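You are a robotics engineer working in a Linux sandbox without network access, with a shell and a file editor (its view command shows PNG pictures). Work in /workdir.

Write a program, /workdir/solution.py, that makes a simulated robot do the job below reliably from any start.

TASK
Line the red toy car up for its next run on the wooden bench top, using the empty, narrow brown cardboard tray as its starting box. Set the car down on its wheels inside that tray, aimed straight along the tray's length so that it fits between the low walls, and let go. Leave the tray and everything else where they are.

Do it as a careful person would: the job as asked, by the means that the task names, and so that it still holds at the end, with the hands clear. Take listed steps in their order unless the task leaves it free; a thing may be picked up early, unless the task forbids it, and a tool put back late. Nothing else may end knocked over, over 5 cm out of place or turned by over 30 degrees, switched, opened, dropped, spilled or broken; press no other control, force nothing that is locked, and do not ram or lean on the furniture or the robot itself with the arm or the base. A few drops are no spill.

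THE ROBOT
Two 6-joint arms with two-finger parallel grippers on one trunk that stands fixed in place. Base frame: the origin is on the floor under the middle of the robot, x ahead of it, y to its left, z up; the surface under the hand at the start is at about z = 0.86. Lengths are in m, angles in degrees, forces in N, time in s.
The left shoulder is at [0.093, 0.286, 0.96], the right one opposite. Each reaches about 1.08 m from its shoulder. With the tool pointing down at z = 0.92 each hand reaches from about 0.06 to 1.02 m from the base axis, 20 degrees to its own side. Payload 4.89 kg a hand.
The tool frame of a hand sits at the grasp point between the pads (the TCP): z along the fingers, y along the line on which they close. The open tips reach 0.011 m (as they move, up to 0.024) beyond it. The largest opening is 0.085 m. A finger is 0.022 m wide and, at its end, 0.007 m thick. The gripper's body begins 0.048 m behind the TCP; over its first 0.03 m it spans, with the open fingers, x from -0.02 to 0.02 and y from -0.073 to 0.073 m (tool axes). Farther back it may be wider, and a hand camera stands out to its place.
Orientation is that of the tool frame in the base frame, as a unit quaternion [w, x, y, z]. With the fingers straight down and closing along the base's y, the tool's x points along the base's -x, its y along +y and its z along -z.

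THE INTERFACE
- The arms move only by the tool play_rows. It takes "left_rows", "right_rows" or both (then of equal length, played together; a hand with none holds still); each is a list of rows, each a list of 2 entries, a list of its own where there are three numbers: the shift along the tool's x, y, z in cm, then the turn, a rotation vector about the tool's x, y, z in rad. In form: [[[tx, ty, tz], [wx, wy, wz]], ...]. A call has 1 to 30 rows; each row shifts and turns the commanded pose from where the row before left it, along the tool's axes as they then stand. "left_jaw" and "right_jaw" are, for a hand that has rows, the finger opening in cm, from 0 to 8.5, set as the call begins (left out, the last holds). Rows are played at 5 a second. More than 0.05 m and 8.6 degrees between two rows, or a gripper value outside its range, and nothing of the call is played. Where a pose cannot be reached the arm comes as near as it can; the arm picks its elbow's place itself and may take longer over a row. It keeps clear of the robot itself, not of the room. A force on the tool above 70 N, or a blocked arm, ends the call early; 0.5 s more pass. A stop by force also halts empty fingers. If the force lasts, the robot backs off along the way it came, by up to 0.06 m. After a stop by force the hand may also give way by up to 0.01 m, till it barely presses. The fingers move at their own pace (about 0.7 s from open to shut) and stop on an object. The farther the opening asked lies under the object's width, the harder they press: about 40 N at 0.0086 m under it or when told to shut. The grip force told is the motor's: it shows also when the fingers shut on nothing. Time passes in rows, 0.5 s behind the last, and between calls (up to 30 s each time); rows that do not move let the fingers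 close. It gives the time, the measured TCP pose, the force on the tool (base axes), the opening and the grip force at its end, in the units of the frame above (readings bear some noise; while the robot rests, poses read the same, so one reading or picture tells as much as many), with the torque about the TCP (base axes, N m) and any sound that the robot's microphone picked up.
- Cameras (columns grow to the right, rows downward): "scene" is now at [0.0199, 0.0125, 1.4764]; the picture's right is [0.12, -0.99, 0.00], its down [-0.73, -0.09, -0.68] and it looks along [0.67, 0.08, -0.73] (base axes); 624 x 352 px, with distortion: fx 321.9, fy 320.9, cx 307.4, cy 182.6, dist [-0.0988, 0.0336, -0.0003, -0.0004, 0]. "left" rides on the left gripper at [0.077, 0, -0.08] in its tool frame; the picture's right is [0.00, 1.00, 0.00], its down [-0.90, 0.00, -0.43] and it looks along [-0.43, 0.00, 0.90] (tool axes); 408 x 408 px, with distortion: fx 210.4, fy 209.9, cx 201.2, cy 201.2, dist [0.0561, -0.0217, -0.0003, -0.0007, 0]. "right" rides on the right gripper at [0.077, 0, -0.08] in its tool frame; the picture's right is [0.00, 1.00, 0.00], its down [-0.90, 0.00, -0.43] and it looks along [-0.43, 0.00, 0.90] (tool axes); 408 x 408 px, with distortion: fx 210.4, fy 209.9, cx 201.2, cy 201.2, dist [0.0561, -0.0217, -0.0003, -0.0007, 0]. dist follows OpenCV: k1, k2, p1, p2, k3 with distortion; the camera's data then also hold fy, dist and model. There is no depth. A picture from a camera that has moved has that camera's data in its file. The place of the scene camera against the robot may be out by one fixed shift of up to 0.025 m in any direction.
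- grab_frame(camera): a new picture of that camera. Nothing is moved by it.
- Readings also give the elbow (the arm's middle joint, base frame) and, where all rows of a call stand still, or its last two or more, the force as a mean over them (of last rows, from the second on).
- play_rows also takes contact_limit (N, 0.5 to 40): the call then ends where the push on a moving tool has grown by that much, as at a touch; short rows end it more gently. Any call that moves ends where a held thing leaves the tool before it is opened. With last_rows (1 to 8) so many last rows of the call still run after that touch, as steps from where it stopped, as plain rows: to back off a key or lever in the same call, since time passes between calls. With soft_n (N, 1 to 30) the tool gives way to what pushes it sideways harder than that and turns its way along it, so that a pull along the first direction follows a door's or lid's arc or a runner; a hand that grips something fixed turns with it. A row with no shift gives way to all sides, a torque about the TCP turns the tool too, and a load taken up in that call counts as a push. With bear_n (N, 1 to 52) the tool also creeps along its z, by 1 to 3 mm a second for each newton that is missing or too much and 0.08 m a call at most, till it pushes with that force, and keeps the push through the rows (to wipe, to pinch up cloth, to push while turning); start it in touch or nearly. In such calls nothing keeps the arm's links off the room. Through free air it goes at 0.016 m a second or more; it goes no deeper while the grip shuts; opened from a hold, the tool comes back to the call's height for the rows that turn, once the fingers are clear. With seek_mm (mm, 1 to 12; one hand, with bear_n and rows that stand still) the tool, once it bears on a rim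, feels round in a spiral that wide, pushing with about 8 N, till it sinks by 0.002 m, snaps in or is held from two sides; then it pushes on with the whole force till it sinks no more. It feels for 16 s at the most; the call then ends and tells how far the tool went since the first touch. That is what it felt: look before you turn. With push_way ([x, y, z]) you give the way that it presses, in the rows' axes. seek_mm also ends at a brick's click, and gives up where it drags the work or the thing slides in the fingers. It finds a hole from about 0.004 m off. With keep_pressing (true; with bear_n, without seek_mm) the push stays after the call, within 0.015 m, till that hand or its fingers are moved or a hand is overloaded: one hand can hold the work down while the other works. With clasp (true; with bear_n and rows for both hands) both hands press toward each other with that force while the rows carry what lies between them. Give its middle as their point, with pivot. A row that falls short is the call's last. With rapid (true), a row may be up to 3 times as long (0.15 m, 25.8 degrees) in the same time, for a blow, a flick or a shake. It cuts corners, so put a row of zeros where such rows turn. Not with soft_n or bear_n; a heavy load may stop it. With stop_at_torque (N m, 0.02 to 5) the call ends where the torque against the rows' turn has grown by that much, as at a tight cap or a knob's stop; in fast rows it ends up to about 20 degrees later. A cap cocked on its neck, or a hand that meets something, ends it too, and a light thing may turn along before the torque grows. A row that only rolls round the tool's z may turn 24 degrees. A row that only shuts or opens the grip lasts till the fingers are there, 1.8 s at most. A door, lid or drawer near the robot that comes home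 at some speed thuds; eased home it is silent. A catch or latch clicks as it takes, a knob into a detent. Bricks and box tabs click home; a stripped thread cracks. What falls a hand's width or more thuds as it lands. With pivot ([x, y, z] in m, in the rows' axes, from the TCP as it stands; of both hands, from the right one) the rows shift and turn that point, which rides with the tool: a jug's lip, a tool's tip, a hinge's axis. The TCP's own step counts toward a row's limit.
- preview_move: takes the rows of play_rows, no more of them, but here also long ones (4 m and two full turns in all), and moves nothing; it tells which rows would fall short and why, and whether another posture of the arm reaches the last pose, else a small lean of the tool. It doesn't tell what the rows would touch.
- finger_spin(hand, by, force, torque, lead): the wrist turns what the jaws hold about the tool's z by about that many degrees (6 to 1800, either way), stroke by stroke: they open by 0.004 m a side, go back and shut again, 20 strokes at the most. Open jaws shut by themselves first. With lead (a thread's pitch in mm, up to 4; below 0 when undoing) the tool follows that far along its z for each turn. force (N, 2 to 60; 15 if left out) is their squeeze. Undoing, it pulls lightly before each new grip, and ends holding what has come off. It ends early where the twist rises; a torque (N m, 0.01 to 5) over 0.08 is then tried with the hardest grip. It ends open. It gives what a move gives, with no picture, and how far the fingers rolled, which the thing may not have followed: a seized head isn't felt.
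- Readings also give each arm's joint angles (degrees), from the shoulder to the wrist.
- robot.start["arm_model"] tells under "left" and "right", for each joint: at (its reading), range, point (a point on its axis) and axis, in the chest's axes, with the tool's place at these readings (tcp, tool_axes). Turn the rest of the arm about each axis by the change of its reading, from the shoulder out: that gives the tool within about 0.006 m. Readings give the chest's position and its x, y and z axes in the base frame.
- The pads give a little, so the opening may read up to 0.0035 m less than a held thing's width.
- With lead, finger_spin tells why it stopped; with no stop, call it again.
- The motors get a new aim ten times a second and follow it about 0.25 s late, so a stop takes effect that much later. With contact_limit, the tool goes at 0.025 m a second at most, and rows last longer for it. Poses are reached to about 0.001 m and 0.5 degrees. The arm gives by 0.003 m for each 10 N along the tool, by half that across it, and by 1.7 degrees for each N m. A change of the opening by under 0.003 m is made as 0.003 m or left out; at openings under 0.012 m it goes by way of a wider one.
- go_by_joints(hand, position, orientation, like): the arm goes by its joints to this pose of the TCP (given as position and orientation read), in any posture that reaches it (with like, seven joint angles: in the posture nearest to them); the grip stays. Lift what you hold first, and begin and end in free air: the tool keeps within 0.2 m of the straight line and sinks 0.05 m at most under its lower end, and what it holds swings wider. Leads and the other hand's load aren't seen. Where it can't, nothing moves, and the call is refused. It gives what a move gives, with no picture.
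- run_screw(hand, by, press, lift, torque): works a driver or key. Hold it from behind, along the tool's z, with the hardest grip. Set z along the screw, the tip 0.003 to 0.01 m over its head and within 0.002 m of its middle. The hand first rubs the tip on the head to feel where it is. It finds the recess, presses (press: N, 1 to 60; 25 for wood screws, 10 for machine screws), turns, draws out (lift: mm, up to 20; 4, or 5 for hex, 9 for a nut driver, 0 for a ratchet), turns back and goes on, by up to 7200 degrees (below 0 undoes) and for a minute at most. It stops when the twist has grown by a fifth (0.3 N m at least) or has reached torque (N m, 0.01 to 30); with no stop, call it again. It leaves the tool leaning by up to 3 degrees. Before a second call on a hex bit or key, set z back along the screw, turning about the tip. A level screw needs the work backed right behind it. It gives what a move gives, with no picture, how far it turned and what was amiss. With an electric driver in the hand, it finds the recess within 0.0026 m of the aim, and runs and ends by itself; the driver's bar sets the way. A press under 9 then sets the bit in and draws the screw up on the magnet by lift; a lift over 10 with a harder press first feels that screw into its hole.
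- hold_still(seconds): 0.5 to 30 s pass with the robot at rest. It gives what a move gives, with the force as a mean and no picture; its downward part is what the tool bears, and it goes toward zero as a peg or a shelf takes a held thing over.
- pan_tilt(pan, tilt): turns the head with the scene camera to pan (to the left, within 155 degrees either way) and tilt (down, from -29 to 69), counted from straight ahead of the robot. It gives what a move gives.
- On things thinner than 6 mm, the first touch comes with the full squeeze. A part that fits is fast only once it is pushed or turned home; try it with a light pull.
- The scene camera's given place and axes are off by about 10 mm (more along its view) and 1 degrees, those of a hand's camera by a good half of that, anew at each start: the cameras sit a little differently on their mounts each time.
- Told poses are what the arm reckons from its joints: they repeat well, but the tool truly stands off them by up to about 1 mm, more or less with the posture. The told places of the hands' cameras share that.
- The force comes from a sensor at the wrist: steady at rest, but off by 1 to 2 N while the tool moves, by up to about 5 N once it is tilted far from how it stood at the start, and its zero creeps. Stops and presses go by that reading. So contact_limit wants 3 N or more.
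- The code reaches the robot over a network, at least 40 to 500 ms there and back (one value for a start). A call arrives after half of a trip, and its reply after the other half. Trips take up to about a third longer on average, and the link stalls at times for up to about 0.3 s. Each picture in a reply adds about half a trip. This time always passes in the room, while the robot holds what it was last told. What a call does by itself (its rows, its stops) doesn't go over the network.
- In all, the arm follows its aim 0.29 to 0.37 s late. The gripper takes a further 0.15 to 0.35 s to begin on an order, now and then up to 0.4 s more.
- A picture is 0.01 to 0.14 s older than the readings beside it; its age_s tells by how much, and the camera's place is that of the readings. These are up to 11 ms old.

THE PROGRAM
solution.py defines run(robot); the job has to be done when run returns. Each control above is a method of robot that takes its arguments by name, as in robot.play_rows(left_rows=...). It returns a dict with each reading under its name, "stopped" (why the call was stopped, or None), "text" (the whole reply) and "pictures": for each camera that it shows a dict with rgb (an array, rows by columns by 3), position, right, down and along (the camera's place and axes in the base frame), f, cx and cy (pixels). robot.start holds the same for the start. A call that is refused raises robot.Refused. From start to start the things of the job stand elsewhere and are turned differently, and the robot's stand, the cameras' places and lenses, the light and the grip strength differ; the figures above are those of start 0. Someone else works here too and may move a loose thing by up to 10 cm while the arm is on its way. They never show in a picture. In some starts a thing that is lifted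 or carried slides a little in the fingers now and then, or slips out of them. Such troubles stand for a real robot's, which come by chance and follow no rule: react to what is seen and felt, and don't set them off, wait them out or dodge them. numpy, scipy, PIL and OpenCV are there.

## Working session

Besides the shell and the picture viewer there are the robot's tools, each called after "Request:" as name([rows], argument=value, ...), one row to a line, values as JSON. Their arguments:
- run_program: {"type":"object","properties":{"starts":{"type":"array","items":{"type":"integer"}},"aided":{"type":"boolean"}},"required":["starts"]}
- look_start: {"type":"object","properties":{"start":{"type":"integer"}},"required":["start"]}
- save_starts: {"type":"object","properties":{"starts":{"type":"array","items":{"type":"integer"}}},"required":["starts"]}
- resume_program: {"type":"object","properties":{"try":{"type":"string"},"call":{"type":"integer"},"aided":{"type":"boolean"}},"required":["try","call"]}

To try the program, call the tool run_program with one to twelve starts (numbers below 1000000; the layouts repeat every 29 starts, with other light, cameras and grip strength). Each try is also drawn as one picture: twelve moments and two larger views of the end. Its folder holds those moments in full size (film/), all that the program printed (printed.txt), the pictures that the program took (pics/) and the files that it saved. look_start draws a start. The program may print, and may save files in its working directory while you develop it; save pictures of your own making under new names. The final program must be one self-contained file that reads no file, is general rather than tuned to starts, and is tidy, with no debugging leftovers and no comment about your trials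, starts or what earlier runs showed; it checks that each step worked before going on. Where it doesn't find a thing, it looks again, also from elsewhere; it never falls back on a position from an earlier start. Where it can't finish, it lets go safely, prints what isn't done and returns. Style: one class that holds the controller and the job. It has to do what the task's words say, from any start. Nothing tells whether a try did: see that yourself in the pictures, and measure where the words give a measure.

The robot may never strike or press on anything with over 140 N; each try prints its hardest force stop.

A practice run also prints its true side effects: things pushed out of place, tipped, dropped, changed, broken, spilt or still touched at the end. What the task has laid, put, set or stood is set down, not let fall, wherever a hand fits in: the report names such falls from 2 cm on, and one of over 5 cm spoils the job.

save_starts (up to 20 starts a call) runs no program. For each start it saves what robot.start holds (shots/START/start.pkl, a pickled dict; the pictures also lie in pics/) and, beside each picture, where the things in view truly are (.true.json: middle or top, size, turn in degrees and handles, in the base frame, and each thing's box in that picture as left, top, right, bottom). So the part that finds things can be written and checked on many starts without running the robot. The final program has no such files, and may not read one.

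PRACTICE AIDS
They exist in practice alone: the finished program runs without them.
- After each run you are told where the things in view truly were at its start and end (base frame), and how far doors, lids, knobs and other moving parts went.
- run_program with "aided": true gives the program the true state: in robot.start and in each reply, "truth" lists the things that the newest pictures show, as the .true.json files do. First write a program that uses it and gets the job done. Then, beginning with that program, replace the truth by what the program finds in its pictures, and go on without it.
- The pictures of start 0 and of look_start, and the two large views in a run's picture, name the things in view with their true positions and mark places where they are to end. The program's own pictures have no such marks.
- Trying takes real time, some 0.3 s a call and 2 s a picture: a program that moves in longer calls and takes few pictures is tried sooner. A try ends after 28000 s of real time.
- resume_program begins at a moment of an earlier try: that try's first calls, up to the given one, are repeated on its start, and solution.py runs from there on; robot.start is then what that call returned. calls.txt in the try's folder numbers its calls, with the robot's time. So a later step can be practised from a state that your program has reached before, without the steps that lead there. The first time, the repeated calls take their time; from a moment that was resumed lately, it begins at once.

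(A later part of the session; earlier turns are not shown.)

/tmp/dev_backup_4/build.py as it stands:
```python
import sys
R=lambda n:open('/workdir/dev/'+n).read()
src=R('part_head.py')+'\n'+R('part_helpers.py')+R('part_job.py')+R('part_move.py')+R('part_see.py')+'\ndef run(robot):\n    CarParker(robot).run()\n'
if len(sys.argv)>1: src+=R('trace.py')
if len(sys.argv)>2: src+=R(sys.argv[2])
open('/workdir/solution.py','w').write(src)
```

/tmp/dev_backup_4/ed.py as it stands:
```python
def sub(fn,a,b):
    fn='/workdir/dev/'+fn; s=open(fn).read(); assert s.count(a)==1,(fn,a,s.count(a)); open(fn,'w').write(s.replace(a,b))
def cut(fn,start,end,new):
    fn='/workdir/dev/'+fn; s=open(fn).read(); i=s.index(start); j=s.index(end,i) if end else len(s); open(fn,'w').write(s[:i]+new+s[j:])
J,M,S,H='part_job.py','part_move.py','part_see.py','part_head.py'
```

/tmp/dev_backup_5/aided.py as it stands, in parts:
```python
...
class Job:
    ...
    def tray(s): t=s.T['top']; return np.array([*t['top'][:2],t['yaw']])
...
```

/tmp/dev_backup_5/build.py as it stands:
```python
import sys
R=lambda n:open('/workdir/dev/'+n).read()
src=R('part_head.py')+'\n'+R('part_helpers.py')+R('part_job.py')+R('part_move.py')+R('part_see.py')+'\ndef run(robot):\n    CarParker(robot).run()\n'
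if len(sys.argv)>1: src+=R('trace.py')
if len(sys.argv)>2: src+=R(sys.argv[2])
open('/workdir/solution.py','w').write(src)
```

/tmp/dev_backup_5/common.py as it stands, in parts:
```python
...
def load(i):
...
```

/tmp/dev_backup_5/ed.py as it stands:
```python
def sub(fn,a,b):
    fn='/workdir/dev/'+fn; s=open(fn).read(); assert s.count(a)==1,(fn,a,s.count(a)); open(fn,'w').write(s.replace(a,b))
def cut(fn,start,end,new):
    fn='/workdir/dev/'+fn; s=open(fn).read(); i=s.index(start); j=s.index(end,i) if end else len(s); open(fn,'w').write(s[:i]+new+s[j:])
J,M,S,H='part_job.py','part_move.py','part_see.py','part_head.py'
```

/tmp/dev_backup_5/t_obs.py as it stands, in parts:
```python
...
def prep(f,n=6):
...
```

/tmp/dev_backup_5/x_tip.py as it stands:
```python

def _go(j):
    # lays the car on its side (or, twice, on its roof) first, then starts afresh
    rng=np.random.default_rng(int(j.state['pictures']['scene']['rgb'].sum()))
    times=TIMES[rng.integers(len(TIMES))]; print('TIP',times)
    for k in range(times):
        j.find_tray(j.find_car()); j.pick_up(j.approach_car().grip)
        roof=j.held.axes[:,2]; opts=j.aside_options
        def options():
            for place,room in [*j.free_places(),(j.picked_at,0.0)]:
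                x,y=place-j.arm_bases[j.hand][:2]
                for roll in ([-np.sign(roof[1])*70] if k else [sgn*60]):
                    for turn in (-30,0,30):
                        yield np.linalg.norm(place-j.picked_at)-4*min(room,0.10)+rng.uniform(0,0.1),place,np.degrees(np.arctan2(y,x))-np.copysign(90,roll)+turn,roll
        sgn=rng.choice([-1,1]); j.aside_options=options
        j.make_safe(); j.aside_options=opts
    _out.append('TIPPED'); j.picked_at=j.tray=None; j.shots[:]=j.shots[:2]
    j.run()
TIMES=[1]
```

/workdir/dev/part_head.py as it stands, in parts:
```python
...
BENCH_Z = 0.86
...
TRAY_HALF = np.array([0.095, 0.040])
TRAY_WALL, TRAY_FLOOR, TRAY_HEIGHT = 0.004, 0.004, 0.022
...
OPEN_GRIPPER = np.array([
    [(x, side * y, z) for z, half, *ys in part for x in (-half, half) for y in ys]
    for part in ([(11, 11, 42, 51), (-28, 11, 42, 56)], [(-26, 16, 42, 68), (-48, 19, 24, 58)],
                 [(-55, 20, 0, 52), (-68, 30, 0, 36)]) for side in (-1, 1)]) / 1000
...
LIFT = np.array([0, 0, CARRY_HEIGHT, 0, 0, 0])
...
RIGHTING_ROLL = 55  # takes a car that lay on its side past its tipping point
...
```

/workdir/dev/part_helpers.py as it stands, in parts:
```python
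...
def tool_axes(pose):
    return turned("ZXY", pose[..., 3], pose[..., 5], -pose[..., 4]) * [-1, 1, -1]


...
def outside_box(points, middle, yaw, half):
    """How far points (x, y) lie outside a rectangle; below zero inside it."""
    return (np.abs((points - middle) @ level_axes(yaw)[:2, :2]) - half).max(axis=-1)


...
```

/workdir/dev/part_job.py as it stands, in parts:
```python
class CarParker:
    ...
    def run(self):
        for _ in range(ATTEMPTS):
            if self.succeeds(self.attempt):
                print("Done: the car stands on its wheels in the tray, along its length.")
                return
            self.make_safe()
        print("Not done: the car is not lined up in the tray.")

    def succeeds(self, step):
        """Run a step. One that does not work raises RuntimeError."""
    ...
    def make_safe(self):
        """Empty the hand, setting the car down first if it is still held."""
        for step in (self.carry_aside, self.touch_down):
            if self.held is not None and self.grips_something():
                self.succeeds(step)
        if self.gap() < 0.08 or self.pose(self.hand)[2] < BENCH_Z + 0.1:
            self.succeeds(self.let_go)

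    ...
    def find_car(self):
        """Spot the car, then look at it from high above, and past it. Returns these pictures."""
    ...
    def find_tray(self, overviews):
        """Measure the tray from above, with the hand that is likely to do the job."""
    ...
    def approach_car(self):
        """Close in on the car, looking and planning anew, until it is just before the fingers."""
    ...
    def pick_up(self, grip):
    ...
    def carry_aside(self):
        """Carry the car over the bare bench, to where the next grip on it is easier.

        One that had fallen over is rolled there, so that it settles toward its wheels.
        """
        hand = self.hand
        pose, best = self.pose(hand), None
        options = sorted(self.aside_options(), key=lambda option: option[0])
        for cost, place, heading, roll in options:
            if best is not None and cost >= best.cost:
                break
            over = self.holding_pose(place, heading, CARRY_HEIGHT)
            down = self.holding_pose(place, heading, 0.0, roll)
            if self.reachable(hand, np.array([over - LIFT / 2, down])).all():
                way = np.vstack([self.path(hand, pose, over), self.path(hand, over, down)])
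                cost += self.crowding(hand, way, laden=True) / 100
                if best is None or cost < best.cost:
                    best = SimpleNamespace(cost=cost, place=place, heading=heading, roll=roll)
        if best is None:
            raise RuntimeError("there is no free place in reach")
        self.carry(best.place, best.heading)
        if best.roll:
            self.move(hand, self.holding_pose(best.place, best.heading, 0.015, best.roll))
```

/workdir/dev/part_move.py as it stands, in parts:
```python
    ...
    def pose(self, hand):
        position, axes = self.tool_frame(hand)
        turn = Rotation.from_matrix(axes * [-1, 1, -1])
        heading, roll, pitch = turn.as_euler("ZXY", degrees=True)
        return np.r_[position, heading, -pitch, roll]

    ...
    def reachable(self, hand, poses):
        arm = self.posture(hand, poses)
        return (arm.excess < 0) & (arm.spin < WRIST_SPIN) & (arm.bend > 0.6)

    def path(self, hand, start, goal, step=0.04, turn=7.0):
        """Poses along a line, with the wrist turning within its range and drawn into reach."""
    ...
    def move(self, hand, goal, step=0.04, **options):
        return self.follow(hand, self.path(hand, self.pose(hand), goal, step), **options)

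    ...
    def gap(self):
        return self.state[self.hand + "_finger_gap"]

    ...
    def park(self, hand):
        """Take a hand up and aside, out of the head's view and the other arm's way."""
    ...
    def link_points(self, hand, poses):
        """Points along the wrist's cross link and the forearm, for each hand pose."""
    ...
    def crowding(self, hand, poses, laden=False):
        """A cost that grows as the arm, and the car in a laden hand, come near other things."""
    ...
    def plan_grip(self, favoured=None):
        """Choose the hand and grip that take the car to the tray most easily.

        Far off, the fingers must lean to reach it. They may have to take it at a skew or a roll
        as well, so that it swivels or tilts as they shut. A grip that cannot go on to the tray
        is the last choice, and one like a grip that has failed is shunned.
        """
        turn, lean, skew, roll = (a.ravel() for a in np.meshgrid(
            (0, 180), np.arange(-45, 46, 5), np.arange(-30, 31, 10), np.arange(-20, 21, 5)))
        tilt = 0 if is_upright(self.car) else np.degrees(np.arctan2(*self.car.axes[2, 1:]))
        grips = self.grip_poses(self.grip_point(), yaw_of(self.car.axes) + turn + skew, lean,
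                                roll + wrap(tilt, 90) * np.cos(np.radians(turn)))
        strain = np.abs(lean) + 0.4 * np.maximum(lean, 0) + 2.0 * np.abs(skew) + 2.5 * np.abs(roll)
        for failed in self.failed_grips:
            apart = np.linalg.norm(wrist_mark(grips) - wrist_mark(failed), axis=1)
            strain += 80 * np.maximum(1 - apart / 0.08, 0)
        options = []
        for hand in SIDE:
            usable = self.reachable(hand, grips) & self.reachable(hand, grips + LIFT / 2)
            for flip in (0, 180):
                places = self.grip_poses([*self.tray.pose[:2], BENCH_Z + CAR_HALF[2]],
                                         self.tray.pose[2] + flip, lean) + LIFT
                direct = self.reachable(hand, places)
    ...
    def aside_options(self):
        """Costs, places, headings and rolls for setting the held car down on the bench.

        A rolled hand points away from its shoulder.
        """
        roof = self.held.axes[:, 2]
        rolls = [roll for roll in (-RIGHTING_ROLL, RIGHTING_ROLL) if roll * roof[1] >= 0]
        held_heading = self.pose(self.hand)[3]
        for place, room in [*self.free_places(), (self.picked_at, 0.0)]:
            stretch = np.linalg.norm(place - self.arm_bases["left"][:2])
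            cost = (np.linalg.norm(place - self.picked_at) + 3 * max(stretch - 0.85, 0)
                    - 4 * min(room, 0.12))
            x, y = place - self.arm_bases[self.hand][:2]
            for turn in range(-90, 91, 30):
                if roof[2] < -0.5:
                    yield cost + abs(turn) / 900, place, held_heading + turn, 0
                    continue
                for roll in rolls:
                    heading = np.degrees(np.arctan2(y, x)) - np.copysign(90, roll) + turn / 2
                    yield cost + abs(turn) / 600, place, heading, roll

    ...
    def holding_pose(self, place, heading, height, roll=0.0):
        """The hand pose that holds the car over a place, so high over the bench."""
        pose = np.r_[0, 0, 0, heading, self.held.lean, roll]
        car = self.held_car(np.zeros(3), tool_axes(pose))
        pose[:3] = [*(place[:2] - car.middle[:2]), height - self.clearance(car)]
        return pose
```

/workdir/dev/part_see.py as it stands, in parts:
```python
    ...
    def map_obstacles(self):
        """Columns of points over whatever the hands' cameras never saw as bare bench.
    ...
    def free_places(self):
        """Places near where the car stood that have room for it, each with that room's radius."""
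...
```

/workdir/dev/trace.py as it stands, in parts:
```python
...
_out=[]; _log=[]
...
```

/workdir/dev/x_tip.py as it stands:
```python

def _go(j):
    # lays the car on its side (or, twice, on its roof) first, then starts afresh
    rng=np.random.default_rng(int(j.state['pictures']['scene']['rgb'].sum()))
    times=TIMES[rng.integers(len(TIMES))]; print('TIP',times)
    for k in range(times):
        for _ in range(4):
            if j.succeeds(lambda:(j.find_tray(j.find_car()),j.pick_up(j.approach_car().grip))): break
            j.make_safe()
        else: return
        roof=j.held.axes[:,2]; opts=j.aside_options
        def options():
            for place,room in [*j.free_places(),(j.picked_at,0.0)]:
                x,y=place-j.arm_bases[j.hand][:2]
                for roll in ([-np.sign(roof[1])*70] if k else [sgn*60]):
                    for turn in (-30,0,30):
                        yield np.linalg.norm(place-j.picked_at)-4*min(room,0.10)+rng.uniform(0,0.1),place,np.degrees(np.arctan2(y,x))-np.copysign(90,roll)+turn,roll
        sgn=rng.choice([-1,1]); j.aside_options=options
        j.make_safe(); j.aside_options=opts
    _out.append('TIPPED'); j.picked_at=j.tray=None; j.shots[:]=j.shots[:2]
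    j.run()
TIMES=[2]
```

```bash
cd /workdir/dev && python3 - <<'E'
from ed import *
sub(M,'''        for failed in self.failed_grips:
''','''        pads = grips[:, None, :3] + np.vstack(OPEN_GRIPPER[:2]) @ tool_axes(grips).swapaxes(1, 2)
        by_tray = outside_box(pads[..., :2], self.tray.pose[:2], self.tray.pose[2], TRAY_HALF)
        strain += 100 * ((by_tray < 0.015) & (pads[..., 2] < BENCH_Z + TRAY_HEIGHT)).any(axis=1)
        for failed in self.failed_grips:
''')
sub(M,'''        as well, so that it swivels or tilts as they shut. A grip that cannot go on to the tray
        is the last choice, and one like a grip that has failed is shunned.
''','''        as well, so that it swivels or tilts as they shut. A grip that cannot go on to the tray
        is the last choice; one that may touch the rim, or is like one that failed, is shunned.
''')
sub(M,'''        rolls = [roll for roll in (-RIGHTING_ROLL, RIGHTING_ROLL) if roll * roof[1] >= 0]
''','''        rolls = [roll for roll in (-RIGHTING_ROLL, RIGHTING_ROLL)
                 if roof[2] > -0.5 and roll * roof[1] >= 0]
''')
sub(M,'''                if roof[2] < -0.5:
                    yield cost + abs(turn) / 900, place, held_heading + turn, 0
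                    continue
''','''                yield cost + abs(turn) / 900 + bool(rolls), place, held_heading + turn, 0
''')
sub(J,'''            if self.reachable(hand, np.array([over - LIFT / 2, down])).all():
''','''            ends = np.array([over - LIFT / 2, down])
            if (self.reachable(hand, ends).all()
                    and self.link_points(hand, ends)[..., 2].min() > BENCH_Z + 0.095):
''')
sub('x_tip.py','TIMES=[2]','TIMES=[1]')
sub('x_tip.py','[sgn*60]','[sgn*56]')
E
python3 build.py dev x_tip.py; awk 'length>100' part_*.py; cat t_plan.py | head -30
```

```text
from t_obs import *
import time
np.set_printoptions(precision=3,suppress=True)
ims=[]
for f in sys.argv[1:]:
    j=prep(f,4); t=time.time(); j.map_obstacles(); t1=time.time(); p=j.plan_grip(); print(f[-7:],p.hand,round(p.cost),p.grip,round(p.heading),'t %.2f %.2f'%(t1-t,time.time()-t1))
    im=np.zeros(S.MAP.shape[:2]+(3,),np.uint8); im[j.bare]=(90,140,190)
    ij=lambda p:(int(round((p[1]+0.7)/S.CELL)),int(round((p[0]-0.25)/S.CELL)))
    if j.obstacles is not None:
        for q in j.obstacles.data: cv2.circle(im,ij(q),1,(0,0,int(60+(q[2]-0.86)*1100)),-1)
    im[np.abs(S.outside_box(S.MAP,j.tray.pose[:2],j.tray.pose[2],S.TRAY_HALF))<0.003]=(255,255,255)
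    im[np.abs(S.outside_box(S.MAP,j.car.middle[:2],S.yaw_of(j.car.axes),S.CAR_HALF[:2]))<0.003]=(255,0,255)
    if 'egg boiler lid' in j.T: cv2.circle(im,ij(j.T['egg boiler lid']['centre']),18,(0,255,0),1)
    if 'rubber duck' in j.T: cv2.circle(im,ij(j.T['rubber duck']['centre']),8,(0,255,0),1)
    ims.append(np.ascontiguousarray(im[::-1,::-1]))
while len(ims)%4: ims.append(ims[0]*0)
cv2.imwrite('/tmp/map.png',np.vstack([np.hstack(ims[i:i+4]) for i in range(0,len(ims),4)]))
```

Request:
run_program(starts=[92,98,99,100], aided=true)

```text
start 92: the program ran to its end; ended at 112 s after 68 calls; force stops 0; side effects: none; picture: runs/024_start92/film.png
truly, at the start (base frame, m): toy car middle [0.87, 0.013, 0.891], turned 154.0 degrees; egg tray top [0.756, 0.163, 0.864], turned 81.0 degrees; sponge middle [0.61, -0.2, 0.876]; egg boiler start button middle [0.753, -0.185, 0.894], slid to -0.0 (shut 0.0, open 0.002); egg boiler lid middle [0.813, -0.262, 0.974], turned to -0.0 degrees (shut 0.0, open 105.0); rubber duck middle [0.566, 0.057, 0.898], turned 135.0 degrees; egg boiler middle [0.813, -0.262, 0.897], turned -135.0 degrees; egg tray middle [0.756, 0.163, 0.871], turned 81.0 degrees
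truly, at the end (base frame, m): toy car middle [0.756, 0.166, 0.895], turned 82.0 degrees; egg tray top [0.756, 0.163, 0.864], turned 81.0 degrees; sponge middle [0.61, -0.2, 0.876]
truly, parts that move: egg boiler start button slides from 0 (shut) to 2 (open) mm: -0 at the start, -0 to -0 on the way, -0 at the end; egg boiler lid turns from 0 (shut) to 105 (open) degrees: -0 at the start, -0 to -0 on the way, -0 at the end; right bench top drawer slides from 0 (shut) to 520 (open) mm: 0 at the start, 0 to 0 on the way, 0 at the end
TIP 1
Setback: the car slid to the fingertips and has to be gripped anew
Done: the car stands on its wheels in the tray, along its length.

start 98: the program ran to its end; ended at 556 s after 206 calls; force stops 1, the hardest at 81 N; side effects: toy car tipped; egg boiler was pushed out of place; egg boiler lid is still touched; toy car was dropped, not set down; picture: runs/024_start98/film.png
truly, at the start (base frame, m): toy car middle [0.952, -0.098, 0.891], turned 169.0 degrees; egg tray top [0.858, 0.045, 0.864], turned -114.0 degrees; sponge middle [0.61, -0.2, 0.876]; egg boiler start button middle [0.753, -0.185, 0.894], slid to -0.0 (shut 0.0, open 0.002); egg boiler lid middle [0.813, -0.262, 0.974], turned to -0.0 degrees (shut 0.0, open 105.0); rubber duck middle [0.699, -0.077, 0.898], turned 135.0 degrees; egg boiler middle [0.813, -0.262, 0.897], turned -135.0 degrees; egg tray middle [0.858, 0.045, 0.871], turned -114.0 degrees
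truly, at the end (base frame, m): toy car middle [0.849, -0.143, 0.891], turned 168.0 degrees; egg tray top [0.858, 0.045, 0.864], turned -114.0 degrees; egg boiler lid middle [0.825, -0.249, 0.985], turned to -0.0 degrees (shut 0.0, open 105.0); egg boiler start button middle [0.75, -0.191, 0.901], slid to -0.0 (shut 0.0, open 0.002); egg boiler middle [0.817, -0.262, 0.909], turned -130.0 degrees; rubber duck middle [0.699, -0.077, 0.898], turned 135.0 degrees; bottle of boiled water middle [1.045, -0.182, 0.939], turned -135.0 degrees; egg tray middle [0.858, 0.045, 0.871], turned -114.0 degrees; sponge middle [0.61, -0.2, 0.876]; egg boiler cord middle [0.895, -0.438, 0.906]; sugar cube middle [1.128, -0.083, 0.87], turned -140.0 degrees; right bench top drawer middle [0.727, -0.083, 0.704], slid to 0.0 (shut 0.0, open 0.52); sugar cube middle [1.146, -0.1, 0.87], turned -134.0 degrees; sugar cube middle [1.148, -0.062, 0.87], turned -135.0 degrees; sugar cube middle [1.164, -0.118, 0.87], turned -135.0 degrees; sugar cube middle [1.166, -0.078, 0.87], turned -133.0 degrees
truly, parts that move: egg boiler start button slides from 0 (shut) to 2 (open) mm: -0 at the start, -0 to -0 on the way, -0 at the end; egg boiler lid turns from 0 (shut) to 105 (open) degrees: -0 at the start, -0 to -0 on the way, -0 at the end; right bench top drawer slides from 0 (shut) to 520 (open) mm: 0 at the start, 0 to 0 on the way, 0 at the end
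TIP 1
Setback: stopped in row 8 (right hand): the force on the tool passed its limit at 81 N (the readings are from after the stop); the commanded pose is now the measured one
Setback: the fingers met something on the way to the car
Setback: the fingers met something on the way to the car
Setback: the fingers met something on the way to the car
Setback: the fingers met something on the way to the car
Setback: the fingers met something on the way to the car
Setback: the car does not stay in one place
Setback: the car does not stay in one place
Setback: the fingers met something on the way to the car
Not done: the car is not lined up in the tray.

start 99: the program ran to its end; ended at 174 s after 85 calls; force stops 0; side effects: none; picture: runs/024_start99/film.png
truly, at the start (base frame, m): toy car middle [0.937, -0.021, 0.891], turned -144.0 degrees; egg tray top [0.859, 0.118, 0.864], turned 78.0 degrees; sponge middle [0.61, -0.2, 0.876]; egg boiler lid middle [0.813, -0.262, 0.974], turned to -0.0 degrees (shut 0.0, open 105.0); egg boiler start button middle [0.753, -0.185, 0.894], slid to -0.0 (shut 0.0, open 0.002); rubber duck middle [0.687, -0.064, 0.898], turned 135.0 degrees; egg boiler middle [0.813, -0.262, 0.897], turned -135.0 degrees; egg boiler plug middle [0.899, -0.489, 1.03], turned -135.0 degrees; egg boiler cord middle [0.89, -0.44, 0.899]; right bench top drawer middle [0.727, -0.083, 0.704], slid to 0.0 (shut 0.0, open 0.52)
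truly, at the end (base frame, m): toy car middle [0.86, 0.118, 0.895], turned -101.0 degrees; egg tray top [0.859, 0.118, 0.864], turned 78.0 degrees; sponge middle [0.61, -0.2, 0.876]
truly, parts that move: egg boiler lid turns from 0 (shut) to 105 (open) degrees: -0 at the start, -0 to -0 on the way, -0 at the end; egg boiler start button slides from 0 (shut) to 2 (open) mm: -0 at the start, -0 to -0 on the way, -0 at the end; right bench top drawer slides from 0 (shut) to 520 (open) mm: 0 at the start, 0 to 0 on the way, 0 at the end; buckwheat dispenser crank turns from 0 (shut) to 360 (open) degrees: 0 at the start, 0 to 0 on the way, 0 at the end
TIP 1
Setback: the car slid to the fingertips and has to be gripped anew
Setback: stopped in row 4 (right hand): the held thing left the tool; the commanded pose is now the measured one
Done: the car stands on its wheels in the tray, along its length.

start 100: the program ran to its end; ended at 111 s after 70 calls; force stops 0; side effects: none; picture: runs/024_start100/film.png
truly, at the start (base frame, m): toy car middle [0.759, 0.096, 0.891], turned -50.0 degrees; egg tray top [0.707, 0.255, 0.864], turned -135.0 degrees; sponge middle [0.575, -0.165, 0.876]; rubber duck middle [0.523, 0.099, 0.898], turned 135.0 degrees; egg boiler start button middle [0.718, -0.149, 0.894], slid to -0.0 (shut 0.0, open 0.002); egg tray middle [0.707, 0.255, 0.871], turned -135.0 degrees; egg boiler lid middle [0.778, -0.227, 0.974], turned to -0.0 degrees (shut 0.0, open 105.0)
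truly, at the end (base frame, m): toy car middle [0.707, 0.254, 0.895], turned -135.0 degrees; sponge middle [0.575, -0.165, 0.876]
truly, parts that move: egg boiler start button slides from 0 (shut) to 2 (open) mm: -0 at the start, -0 to -0 on the way, -0 at the end; egg boiler lid turns from 0 (shut) to 105 (open) degrees: -0 at the start, -0 to -0 on the way, -0 at the end; right bench top drawer slides from 0 (shut) to 520 (open) mm: 0 at the start, 0 to 0 on the way, 0 at the end
TIP 1
Setback: the car slid to the fingertips and has to be gripped anew
Done: the car stands on its wheels in the tray, along its length.
```

```bash
cd /workdir/runs && cat 024_start98/trace.txt | grep -v "sight_car\|fit_tray" | sed 's/TRUE egg tray.*//' | cut -c1-170 | head -70; for r in 92 99 100; do echo; echo $r; sed -n '1,/TIPPED/p' 024_start$r/trace.txt | tail -n 14 | sed 's/TRUE egg tray.*//' | cut -c1-170; done
```

```text
       pic 0 scene TRUE toy car [0.952, -0.098, 0.891] 169.0 0 
   6.0 spot_car() car[ 0.9921 -0.084   0.891 ] yaw 171.9 tilt 0.0 cost 6 ov 0.82
       pic 1 right TRUE toy car [0.952, -0.098, 0.891] 169.0 0 
  10.4 spot_car() car[ 0.9542 -0.0994  0.891 ] yaw 169.7 tilt 0.0 cost 7 ov 0.92
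       pic 2 right TRUE toy car [0.952, -0.098, 0.891] 169.0 0 
  12.8 plan_grip() plan right cost 34 [  0.947  -0.098   0.908 349.749  20.      0.   ] -> 60
       pic 3 right TRUE toy car [0.952, -0.098, 0.891] 169.0 0 
  20.8 spot_car() car[ 0.9531 -0.0991  0.891 ] yaw 168.9 tilt 0.0 cost 6 ov 0.95
  20.8 plan_grip() plan right cost 12 [  0.949  -0.098   0.908 349.749  15.      0.   ] -> 66
       pic 4 right TRUE toy car [0.952, -0.098, 0.891] 169.0 0 
  25.3 spot_car() car[ 0.9534 -0.0992  0.891 ] yaw 169.9 tilt 0.0 cost 10 ov 0.93
  25.3 plan_grip() plan right cost 12 [  0.948  -0.098   0.908 349.901  15.      0.   ] -> 66
       pic 5 right TRUE toy car [0.952, -0.098, 0.891] 169.0 0 
  27.7 spot_car() car[ 0.9509 -0.0982  0.8917] yaw 169.6 tilt 0.0 cost 24 ov 0.91
       pic 6 right TRUE toy car [0.952, -0.098, 0.891] 169.0 0 
  32.9 refit_car() car[ 0.9524 -0.0985  0.8902] yaw 169.6 tilt 2.4 cost 24 ov 0.89
  35.9 jaws 0.000 -> gap 0.0380 pose [  0.946  -0.098   0.909 -10.082  15.125  -0.051] F [-0.6, 0.6, 0.9]
       pic 7 right TRUE toy car [0.952, -0.098, 0.937] 169.0 0 
  37.8 refit_car() car[ 0.9497 -0.097   0.9356] yaw 169.7 tilt 2.2 cost 51 ov 0.83
  37.8 refit_car() car[ 0.95   -0.0973  0.9357] yaw 169.5 tilt 4.2 cost 47 ov 0.85
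       pic 8 right TRUE toy car [0.912, -0.121, 0.939] 140.0 0 
  40.3 refit_car() car[ 0.9111 -0.1218  0.9327] yaw 139.2 tilt 2.0 cost 47 ov 0.85
  40.3 refit_car() car[ 0.9097 -0.1211  0.9299] yaw 138.3 tilt 6.5 cost 29 ov 0.90
       pic 9 right TRUE toy car [0.912, -0.122, 0.945] 140.0 0 
  41.9 refit_car() car[ 0.9112 -0.1215  0.9386] yaw 139.5 tilt 1.8 cost 49 ov 0.84
  41.9 refit_car() car[ 0.9099 -0.1214  0.9348] yaw 138.1 tilt 6.5 cost 30 ov 0.91
  44.8 STOP stopped in row 8 (right hand): the force on the tool passed its limit at 81 N (the reading
  46.2 STOP stopped in row 3 (right hand): the force on the tool changed by as much as was asked; the 
  46.2 touch_down() None
  47.8 jaws 0.060 -> gap 0.0601 pose [  0.908  -0.114   0.992 -36.658  20.627  42.761] F [1.7, 5.6, 5.3]
  51.2 jaws 0.085 -> gap 0.0853 pose [  0.854  -0.14    1.044 -36.576  20.779  43.311] F [-2.7, 0.5, 0.5]
  51.2 let_go() None
TIPPED
       pic 10 scene TRUE toy car [0.847, -0.153, 0.891] 163.0 180 
  57.6 spot_car() car[ 0.9127 -0.1449  0.891 ] yaw -11.8 tilt 0.0 cost 10 ov 0.76
       pic 11 right TRUE toy car [0.847, -0.153, 0.891] 163.0 180 
  62.8 spot_car() car[ 0.8514 -0.1536  0.8967] yaw 163.6 tilt 0.0 cost 29 ov 0.88
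       pic 12 right TRUE toy car [0.847, -0.153, 0.891] 163.0 180 
  66.0 plan_grip() plan left cost 275 [  0.846  -0.145   0.913 343.626  20.    -20.   ] -> 250
       pic 13 left TRUE toy car [0.847, -0.153, 0.891] 163.0 180 
  80.1 spot_car() car[ 0.8479 -0.1504  0.8942] yaw 163.0 tilt 178.7 cost 9 ov 0.81
  80.1 plan_grip() plan left cost 236 [  0.85   -0.145   0.913 333.626  15.    -20.   ] -> 246
       pic 14 left TRUE toy car [0.847, -0.153, 0.891] 163.0 180 
  87.5 spot_car() car[ 0.8465 -0.1537  0.8922] yaw 163.3 tilt 178.2 cost 7 ov 0.89
  87.5 plan_grip() plan left cost 245 [  0.845  -0.145   0.908 333.329  15.    -21.568] -> 246
       pic 15 left TRUE toy car [0.847, -0.153, 0.891] 163.0 180 
  92.3 spot_car() car[ 0.8469 -0.1532  0.8933] yaw 163.6 tilt 177.5 cost 12 ov 0.88
  97.5 STOP stopped in row 7 (left hand): the force on the tool changed by as much as was asked; the c
 100.6 jaws 0.085 -> gap 0.0853 pose [  0.837  -0.094   1.013 -26.714  15.04  -21.67 ] F [0.3, -0.5, -0.6]
 100.6 let_go() None
       pic 16 scene TRUE toy car [0.847, -0.153, 0.891] 163.0 180 
 107.9 spot_car() car[ 0.9131 -0.1455  0.891 ] yaw -11.8 tilt 0.0 cost 10 ov 0.81
       pic 17 right TRUE toy car [0.847, -0.153, 0.891] 163.0 180 
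 112.4 spot_car() car[ 0.8509 -0.1538  0.8972] yaw 163.8 tilt 0.0 cost 29 ov 0.88
       pic 18 right TRUE toy car [0.847, -0.153, 0.891] 163.0 180 
 114.8 plan_grip() plan left cost 313 [  0.846  -0.149   0.915 133.776 -20.      0.   ] -> 66
       pic 19 left TRUE toy car [0.847, -0.153, 0.891] 163.0 180 
 124.9 spot_car() None
 124.9 plan_grip() plan left cost 290 [  0.847  -0.147   0.915 133.776 -20.      5.   ] -> 66
       pic 20 left TRUE toy car [0.847, -0.153, 0.891] 163.0 180 
 130.4 spot_car() car[ 0.8483 -0.1541  0.8927] yaw 162.8 tilt 178.2 cost 16 ov 0.91
 130.4 plan_grip() plan left cost 291 [  0.845  -0.147   0.91  132.803 -20.      6.662] -> 66
       pic 21 left TRUE toy car [0.847, -0.153, 0.891] 163.0 180 
 135.0 spot_car() car[ 0.8483 -0.1531  0.894 ] yaw -17.2 tilt 176.9 cost 25 ov 0.89
 139.9 STOP stopped in row 6 (left hand): the force on the tool changed by as much as was asked; the c
 143.0 jaws 0.085 -> gap 0.0853 pose [  0.827  -0.108   1.022 132.559 -19.973   6.789] F [0.5, 0.0, -0.2]
 143.0 let_go() None
       pic 22 scene TRUE toy car [0.847, -0.153, 0.891] 163.0 180 
 150.5 spot_car() car[ 0.9132 -0.1459  0.891 ] yaw -12.9 tilt 0.0 cost 10 ov 0.81
       pic 23 right TRUE toy car [0.847, -0.153, 0.891] 163.0 180 

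92
  27.0 spot_car() car[0.8685 0.0139 0.891 ] yaw 154.9 tilt 0.0 cost 18 ov 0.91
  27.0 sight_car() 0.0015019916852700539
       pic 6 left TRUE toy car [0.87, 0.013, 0.891] 154.0 0 
  31.7 refit_car() car[0.869  0.0131 0.8908] yaw 153.7 tilt 2.1 cost 30 ov 0.88
  33.9 jaws 0.000 -> gap 0.0379 pose [  0.866   0.015   0.907 -25.21    4.948  -0.068] F [-0.9, 0.4, 0.2]
       pic 7 left TRUE toy car [0.87, 0.014, 0.903] 155.0 0 
  35.4 refit_car() car[0.8683 0.0139 0.903 ] yaw 155.2 tilt 2.1 cost 35 ov 0.86
  35.4 refit_car() car[0.8676 0.0141 0.901 ] yaw 155.1 tilt 5.2 cost 28 ov 0.87
  37.6 STOP stopped in row 6 (left hand): the force on the tool changed by as much as was asked; the c
  37.6 touch_down() None
  39.1 jaws 0.060 -> gap 0.0605 pose [  0.866   0.015   0.94  -24.733   4.923   0.023] F [0.1, -0.1, -0.2]
  41.9 jaws 0.085 -> gap 0.0852 pose [  0.854   0.019   1.02  -24.732   5.035   0.048] F [0.4, -0.8, -0.1]
  41.9 let_go() None
TIPPED

99
  30.5 spot_car() car[ 0.9372 -0.0201  0.891 ] yaw -144.3 tilt 0.0 cost 15 ov 0.92
  30.5 sight_car() 0.0011450395979820441
       pic 6 right TRUE toy car [0.937, -0.021, 0.891] -144.0 0 
  36.0 refit_car() car[ 0.9376 -0.0195  0.8892] yaw -144.4 tilt 0.7 cost 39 ov 0.88
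  39.5 jaws 0.000 -> gap 0.0380 pose [   0.93    -0.026    0.909 -144.309  -25.136   -0.04 ] F [-0.6, -0.1, 0.1]
       pic 7 right TRUE toy car [0.938, -0.02, 0.906] -144.0 0 
  41.3 refit_car() car[ 0.9379 -0.0197  0.9041] yaw -144.3 tilt 0.7 cost 28 ov 0.87
  41.3 refit_car() car[ 0.9386 -0.0192  0.9032] yaw -144.3 tilt 3.3 cost 24 ov 0.87
  44.3 STOP stopped in row 8 (right hand): the force on the tool changed by as much as was asked; the 
  44.3 touch_down() None
  46.2 jaws 0.060 -> gap 0.0601 pose [   0.93    -0.025    0.939 -144.179  -25.163   -0.123] F [-0.5, 0.0, 0.0]
  50.1 jaws 0.085 -> gap 0.0851 pose [   0.902   -0.045    1.012 -144.179  -25.163   -0.123] F [-0.3, 0.8, -0.6]
  50.1 let_go() None
TIPPED

100
  34.7 refit_car() car[0.7593 0.0982 0.9259] yaw -50.5 tilt 0.4 cost 34 ov 0.83
  34.7 refit_car() car[0.7593 0.0981 0.9257] yaw -50.2 tilt 1.1 cost 32 ov 0.84
       pic 8 left TRUE toy car [0.759, 0.097, 0.937] -50.0 1 
  36.0 refit_car() car[0.7593 0.0982 0.937 ] yaw -50.4 tilt 0.4 cost 35 ov 0.83
  36.0 refit_car() car[0.759  0.0985 0.937 ] yaw -50.4 tilt 0.8 cost 36 ov 0.83
       pic 9 left TRUE toy car [0.75, 0.079, 0.931] -146.0 2 
  40.4 refit_car() car[0.7491 0.0801 0.9304] yaw -146.2 tilt 0.3 cost 34 ov 0.85
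  40.4 refit_car() car[0.7492 0.08   0.9302] yaw -146.4 tilt 0.6 cost 35 ov 0.85
  44.4 STOP stopped in row 16 (left hand): the force on the tool changed by as much as was asked; the 
  44.4 touch_down() None
  46.0 jaws 0.060 -> gap 0.0604 pose [ 0.75   0.081  0.924 34.189 -0.177 -0.185] F [-0.4, -0.3, 0.6]
  49.1 jaws 0.085 -> gap 0.0852 pose [ 0.75   0.08   1.004 33.717 -0.176 -0.186] F [0.1, -0.2, 0.3]
  49.1 let_go() None
TIPPED
```

View /workdir/runs/024_start98/film.png

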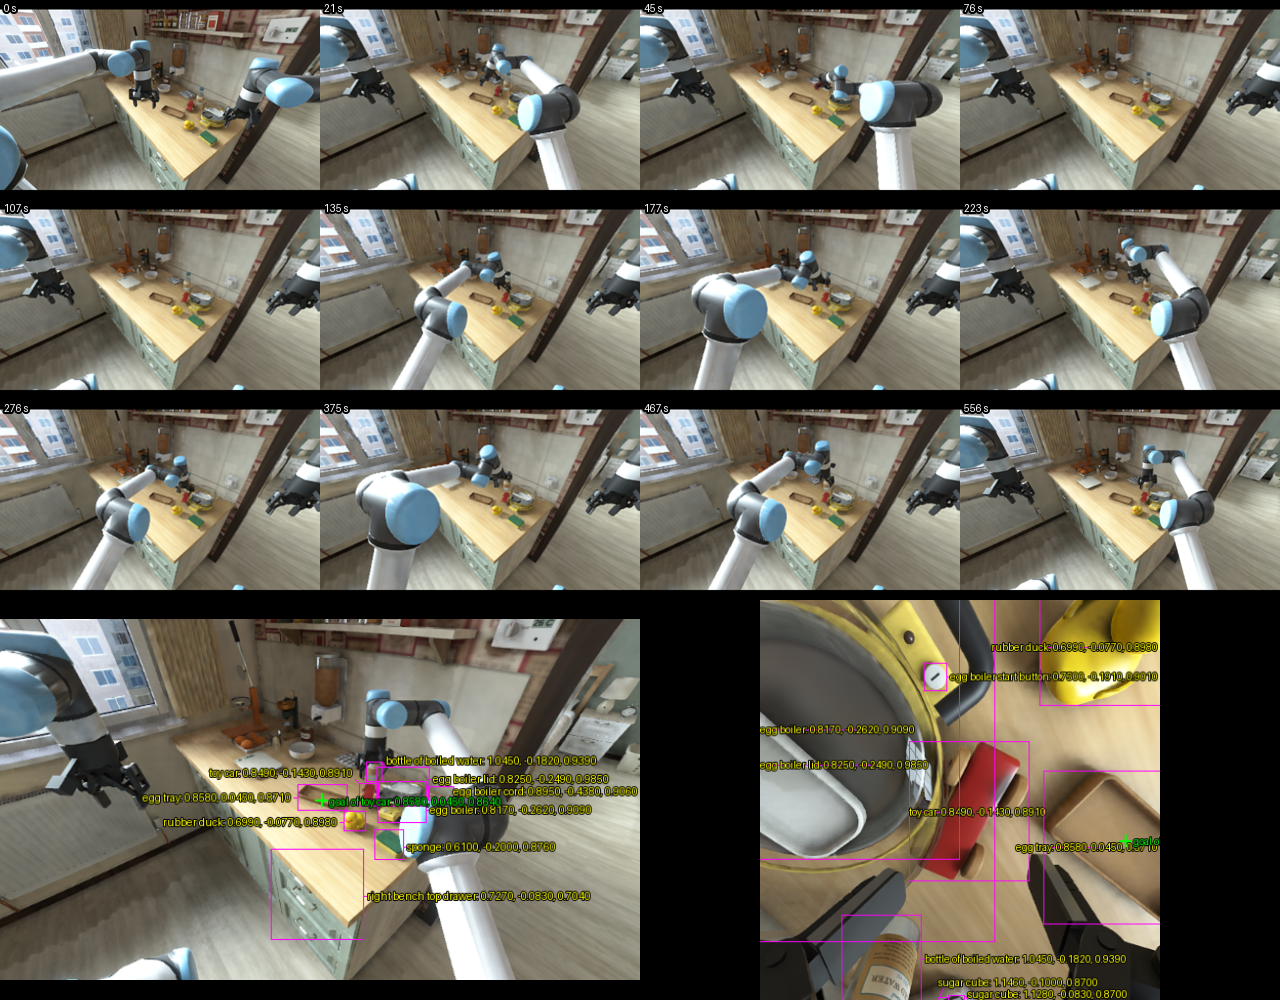

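```bash
cd /workdir/dev && cat t_obs.py | head -50; python3 - <<'E'
import pickle,glob,re,numpy as np
d=pickle.load(open('/workdir/runs/024_start98/log.pkl','rb'))
last=None
for i,l in enumerate(d['log']):
    for t in l['truth'] or []:
        if t['name']=='egg boiler' and t['centre']!=last: last=t['centre']; print(i,l['state']['time'],t['centre'],t['yaw'],t.get('tilt'))
print('--- plan costs of the last plan before each grip, and slips, by batch')
for b in range(8,25):
    row=[];n=0;sl=0
    for f in sorted(glob.glob(f'/workdir/runs/{b:03d}_start*')):
        try: tr=open(f+'/trace.txt').read(); pr=open(f+'/printed.txt').read()
        except: continue
        n+=1; sl+= bool(re.search('left the tool|slid|slipped',pr))
        c=[int(x) for x in re.findall(r'plan \w+ cost (-?\d+)',tr)]
        if c and max(c)>90: row.append((f.split('start')[1],max(c),c[-1]))
    print(b,n,'slips',sl,row)
E
tail -22 ../runs/024_start98/trace.txt | sed 's/TRUE egg tray.*//' | cut -c1-170
```

```text
import sys,pickle,numpy as np,cv2,glob
import importlib.util
spec=importlib.util.spec_from_file_location('sol','/workdir/solution.py'); S=importlib.util.module_from_spec(spec); spec.loader.exec_module(S)
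from types import SimpleNamespace as N
from scipy import ndimage
def prep(f,n=6):
    d=pickle.load(open(f+'/log.pkl','rb'))
    j=S.CarParker(N(start=d['start']))
    for l in d['log'][:n]:
        j.state=l['state']
        if l['cam']!='scene' and j.state[l['cam']+'_finger_gap']<0.08: break
        sh=j.develop(l['cam'],l['pic']); sh.rgb=l['pic']['rgb']
        if sh.jaws_open: j.calibrate(sh)
    for sh,h in zip(j.shots,('left','right')): sh.rgb=d['start']['pictures'][h]['rgb']
    T={}
    for tt in [d['start'].get('truth')]+[l['truth'] for l in d['log']]:
        for t in tt or []:
            if 'centre' in t: T.setdefault(t['name'],t)
    c=T['toy car']; t=T['egg tray']
    j.car=N(middle=np.array(c['centre']),axes=S.level_axes(c['yaw'])); j.tray=N(pose=np.r_[t['centre'][:2],t['yaw']],doubt=0)
    j.picked_at=j.car.middle[:2]; j.T=T
    return j
if __name__=='__main__':
  rows=[]
  for f in sys.argv[1:]:
    j=prep(f); B=np.array(j.T['egg boiler lid']['centre'][:2]); i0,j0=((B-[0.25,-0.7])/S.CELL).astype(int)
    sl=(slice(i0-40,i0+60),slice(j0-40,j0+60)); row=[]
    for sh in j.shots:
        if sh.jaws_open and sh.eye[2]>1.03:
            v=j.bench_view(sh,0.86)
            if v.seen[i0-20:i0+20,j0-20:j0+20].mean()<0.15: continue
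            uv=j.project(sh,np.dstack([S.MAP,np.full(S.MAP.shape[:2],0.86)])); im=cv2.remap(sh.rgb[...,::-1].copy(),uv,None,1)
            c=np.zeros_like(im); c[v.seen]=(0,0,200); c[v.wood]=(90,140,190); c[v.glare]=255
            for a in (im,c): cv2.circle(a,(int(j0),int(i0)),18,(0,255,0),1)
            row.append(cv2.resize(np.hstack([im[sl][::-1,::-1],c[sl][::-1,::-1]]),None,fx=1.6,fy=1.6))
            blue = (sh.warmth < np.percentile(sh.warmth, 10) - 0.22) & (sh.light > np.log(70))
            lab,n=ndimage.label(ndimage.binary_opening(blue,np.ones((3,3))))
    for sh in j.shots:
        if not sh.jaws_open: continue
        blue = (sh.warmth < np.percentile(sh.warmth, 10) - 0.22) & (sh.light > np.log(70))
        lab,n=ndimage.label(ndimage.binary_opening(blue,np.ones((3,3))))
        for k in range(1,n+1):
            m=lab==k; p,a=j.blob_at_height(sh,m,0.157)
            if 0.0003<a<0.004: print(f[-7:],sh.camera,np.round(p[:2]-B-[.232,.08],3),round(a*1e4,1),'d%.2f'%np.linalg.norm(p-sh.eye),sh.rgb[m].mean(0).round(),np.argwhere(m).mean(0).round())
    while len(row)<4: row.append(np.zeros((160,320,3),np.uint8))
    rows.append(np.hstack(row[:4]))
  cv2.imwrite('/tmp/a.png',np.vstack(rows))
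1 10.4 [0.813, -0.262, 0.897] -135.0 0
11 62.8 [0.807, -0.258, 0.897] -127.0 0
23 155.7 [0.808, -0.26, 0.897] -128.0 0
27 180.8 [0.809, -0.262, 0.897] -129.0 0
29 199.5 [0.81, -0.263, 0.897] -130.0 0
35 248.9 [0.81, -0.264, 0.897] -130.0 0
41 291.7 [0.812, -0.27, 0.897] -131.0 0
45 319.2 [0.811, -0.269, 0.898] -132.0 1
46 334.4 [0.811, -0.269, 0.897] -132.0 0
72 552.1 [0.815, -0.264, 0.907] -131.0 9
--- plan costs of the last plan before each grip, and slips, by batch
8 2 slips 0 [('22', 178, 44)]
9 12 slips 2 [('30', 126, -6), ('34', 170, -9), ('39', 134, -12)]
10 8 slips 8 []
11 10 slips 0 [('44', 186, 151)]
12 8 slips 3 [('44', 121, 8), ('51', 92, 29)]
13 6 slips 1 [('102', 92, 74), ('51', 132, 34)]
14 8 slips 2 [('58', 333, -11), ('59', 565, 135)]
15 4 slips 0 []
16 6 slips 1 [('59', 307, 305)]
17 9 slips 0 []
18 8 slips 8 []
19 4 slips 2 []
20 4 slips 3 []
21 3 slips 1 []
22 3 slips 1 []
23 3 slips 1 []
24 4 slips 3 [('98', 476, 375)]
 498.8 fit_tray(0.12, 60) tray[ 0.857   0.0456 66.25  ] sc 1.000 merit 0.64 seen 1.00 clear 0.64
 498.8 plan_grip() plan right cost 462 [  0.855  -0.156   0.913 134.035  10.      5.   ] -> 66
       pic 68 right TRUE toy car [0.847, -0.153, 0.891] 163.0 180 
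 512.3 spot_car() car[ 0.8469 -0.1532  0.8934] yaw 163.5 tilt 173.9 cost 41 ov 0.77
 512.3 sight_car() 0.006243396462140072
 512.3 plan_grip() plan left cost 441 [  0.835  -0.148   0.911 343.522  35.     -7.56 ] -> 246
       pic 69 left TRUE toy car [0.847, -0.153, 0.891] 163.0 180 
 525.5 spot_car() car[ 0.8579 -0.1569  0.8968] yaw -16.6 tilt 0.0 cost 31 ov 0.87
 525.5 sight_car() 0.012342512337124188
 525.5 plan_grip() plan left cost 412 [  0.852  -0.153   0.914 133.382 -20.     -5.   ] -> 66
       pic 70 left TRUE toy car [0.847, -0.153, 0.891] 163.0 180 
 534.0 spot_car() car[ 0.8484 -0.1535  0.892 ] yaw -17.2 tilt 177.9 cost 21 ov 0.90
 534.0 sight_car() 0.0117964232588681
 534.0 plan_grip() plan right cost 341 [  0.852  -0.152   0.909  12.81  -10.     -1.016] -> 246
       pic 71 right TRUE toy car [0.847, -0.153, 0.891] 163.0 180 
 546.8 spot_car() car[ 0.8512 -0.1508  0.8963] yaw -17.5 tilt 168.4 cost 16 ov 0.89
 546.8 sight_car() 0.006070422812850776
 546.8 plan_grip() plan right cost 375 [  0.856  -0.15    0.913  12.505 -10.      1.878] -> 246
       pic 72 right TRUE toy car [0.848, -0.151, 0.891] 165.0 180 
 552.1 spot_car() car[ 0.8491 -0.148   0.9003] yaw -17.8 tilt 157.7 cost 49 ov 0.79
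 552.1 sight_car() 0.00564421878159482
 555.9 STOP stopped in row 3 (right hand): the force on the tool changed by as much as was asked; the 
```

```bash
cd /workdir/dev && python3 - <<'E'
from t_obs import *
np.set_printoptions(precision=3,suppress=True,linewidth=200)
for r,n in (('024_start98',6),('023_start92',6),('023_start96',7),('022_start91',6),('022_start94',6),('022_start95',6),('023_start97',6)):
    f='/workdir/runs/'+r; j=prep(f,n); j.map_obstacles(); d=pickle.load(open(f+'/log.pkl','rb'))
    for hand,P,held,k in d['poses']:
        if held and abs(P[-1,5])>50 and abs(P[0,5])<10: print(r,k,hand,P[-1],'crowding',round(j.crowding(hand,P,laden=True)))
E
```

```text
024_start98 10 right [  0.893  -0.131   0.932 -40.562  15.     56.   ] crowding 466
023_start92 9 left [  0.82   -0.01    0.926  30.258   5.    -60.   ] crowding 0
023_start92 34 left [  0.778  -0.039   0.914  26.677   0.    -70.   ] crowding 0
023_start92 52 left [  0.701  -0.05    0.934  38.56    0.    -55.   ] crowding 0
023_start96 11 right [  0.734  -0.067   0.927 -92.441 -20.     60.   ] crowding 110
023_start96 23 left [   0.741   -0.04     0.913 -154.819    0.      70.   ] crowding 0
023_start96 33 left [   0.778   -0.014    0.934 -121.073    0.      55.   ] crowding 0
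022_start91 9 left [   0.875    0.165    0.927 -107.387    0.      60.   ] crowding 0
022_start91 19 left [  0.897   0.183   0.934  74.239   0.    -55.   ] crowding 0
022_start94 9 left [   0.821    0.072    0.927 -145.067    0.      60.   ] crowding 0
022_start94 19 left [   0.839    0.097    0.931 -112.06     0.      55.   ] crowding 0
022_start95 9 left [   0.822    0.092    0.926 -143.815    0.      60.   ] crowding 0
022_start95 28 left [   0.839    0.124    0.933 -110.785    0.      55.   ] crowding 0
023_start97 10 left [   0.802    0.032    0.925 -148.069    0.      60.   ] crowding 0
023_start97 40 left [  0.757   0.08    0.913  33.116   0.    -70.   ] crowding 0
023_start97 53 left [   0.779    0.045    0.933 -117.496    0.      55.   ] crowding 0
```

```bash
cd /workdir/dev && python3 t_plan.py ../runs/023_start92 ../runs/022_start91 ../runs/022_start94 ../runs/023_start96
```

```text
start92 left 13 [  0.868   0.014   0.907 334.      5.      0.   ] 261 t 0.11 0.06
start91 left 4 [0.919 0.185 0.906 4.    0.    0.   ] 47 t 0.11 0.06
start94 left 4 [0.812 0.06  0.906 3.    0.    0.   ] 313 t 0.12 0.06
start96 right 24 [  0.932  -0.037   0.908 168.    -20.      0.   ] 196 t 0.12 0.05
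```

View /tmp/map.png

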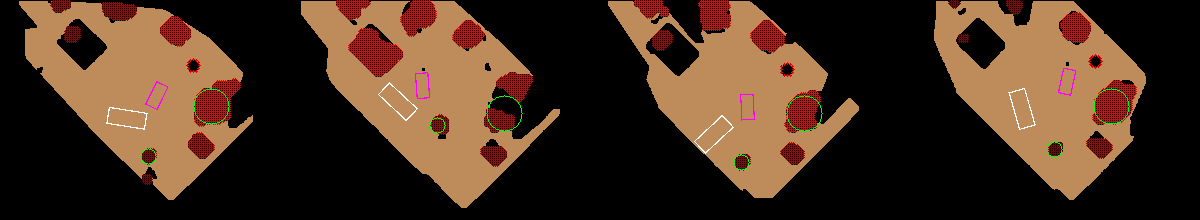

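```bash
cd /workdir/dev && python3 - <<'E'
from ed import *
sub(J,'''                way = np.vstack([self.path(hand, pose, over), self.path(hand, over, down)])
                cost += self.crowding(hand, way, laden=True) / 100
''','''                way = np.vstack([self.path(hand, pose, over), self.path(hand, over, down - LIFT)])
                cost += self.crowding(hand, way, laden=True) / (20 if roll else 100)
''')
sub(J,'''        if best.roll:
            self.move(hand, self.holding_pose(best.place, best.heading, 0.015, best.roll))
''','''        if best.roll:
            level = self.pose(hand)
            rolled = self.holding_pose(best.place, best.heading, 0.015, best.roll)
            if not self.move(hand, rolled, step=0.002, contact_limit=12):
                self.move(hand, level)
''')
sub(J,'''        if self.gap() < 0.08 or self.pose(self.hand)[2] < BENCH_Z + 0.1:
''','''        if self.gap() < 0.08 or self.pose(self.hand)[2] < BENCH_Z + 0.12:
''')
sub(J,'''            self.make_safe()
        print("Not done''','''            self.make_safe()
        self.succeeds(lambda: self.park(self.hand))
        print("Not done''')
# the hook: tip only where the program itself would roll, and try again after a slide
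open('x_tip.py','w').write('''
def _go(j):
    # lays the car on its side first, then starts afresh
    rng=np.random.default_rng(int(j.state['pictures']['scene']['rgb'].sum()))
    opts=j.aside_options; tipped=[]
    def options():
        for cost,place,heading,roll in opts():
            yield cost+1,place,heading,0
        for place,room in j.free_places():
            x,y=place-j.arm_bases[j.hand][:2]
            for roll in (-56,56):
                for turn in (-30,0,30):
                    yield np.linalg.norm(place-j.picked_at)-4*min(room,0.085)+rng.uniform(0,0.1),place,np.degrees(np.arctan2(y,x))-np.copysign(90,roll)+turn,roll
    for _ in range(4):
        if j.succeeds(lambda:(j.find_tray(j.find_car()),j.pick_up(j.approach_car().grip))): j.aside_options=options
        j.make_safe(); j.aside_options=opts
        if abs(j.pose(j.hand)[5])>45: print('TIPPED'); break
    _out.append('TIPPED'); j.picked_at=j.tray=None; j.shots[:]=j.shots[:2]
    j.run()
''')
E
python3 build.py dev x_tip.py; awk 'length>100' part_*.py
```

```text
(no output)
```

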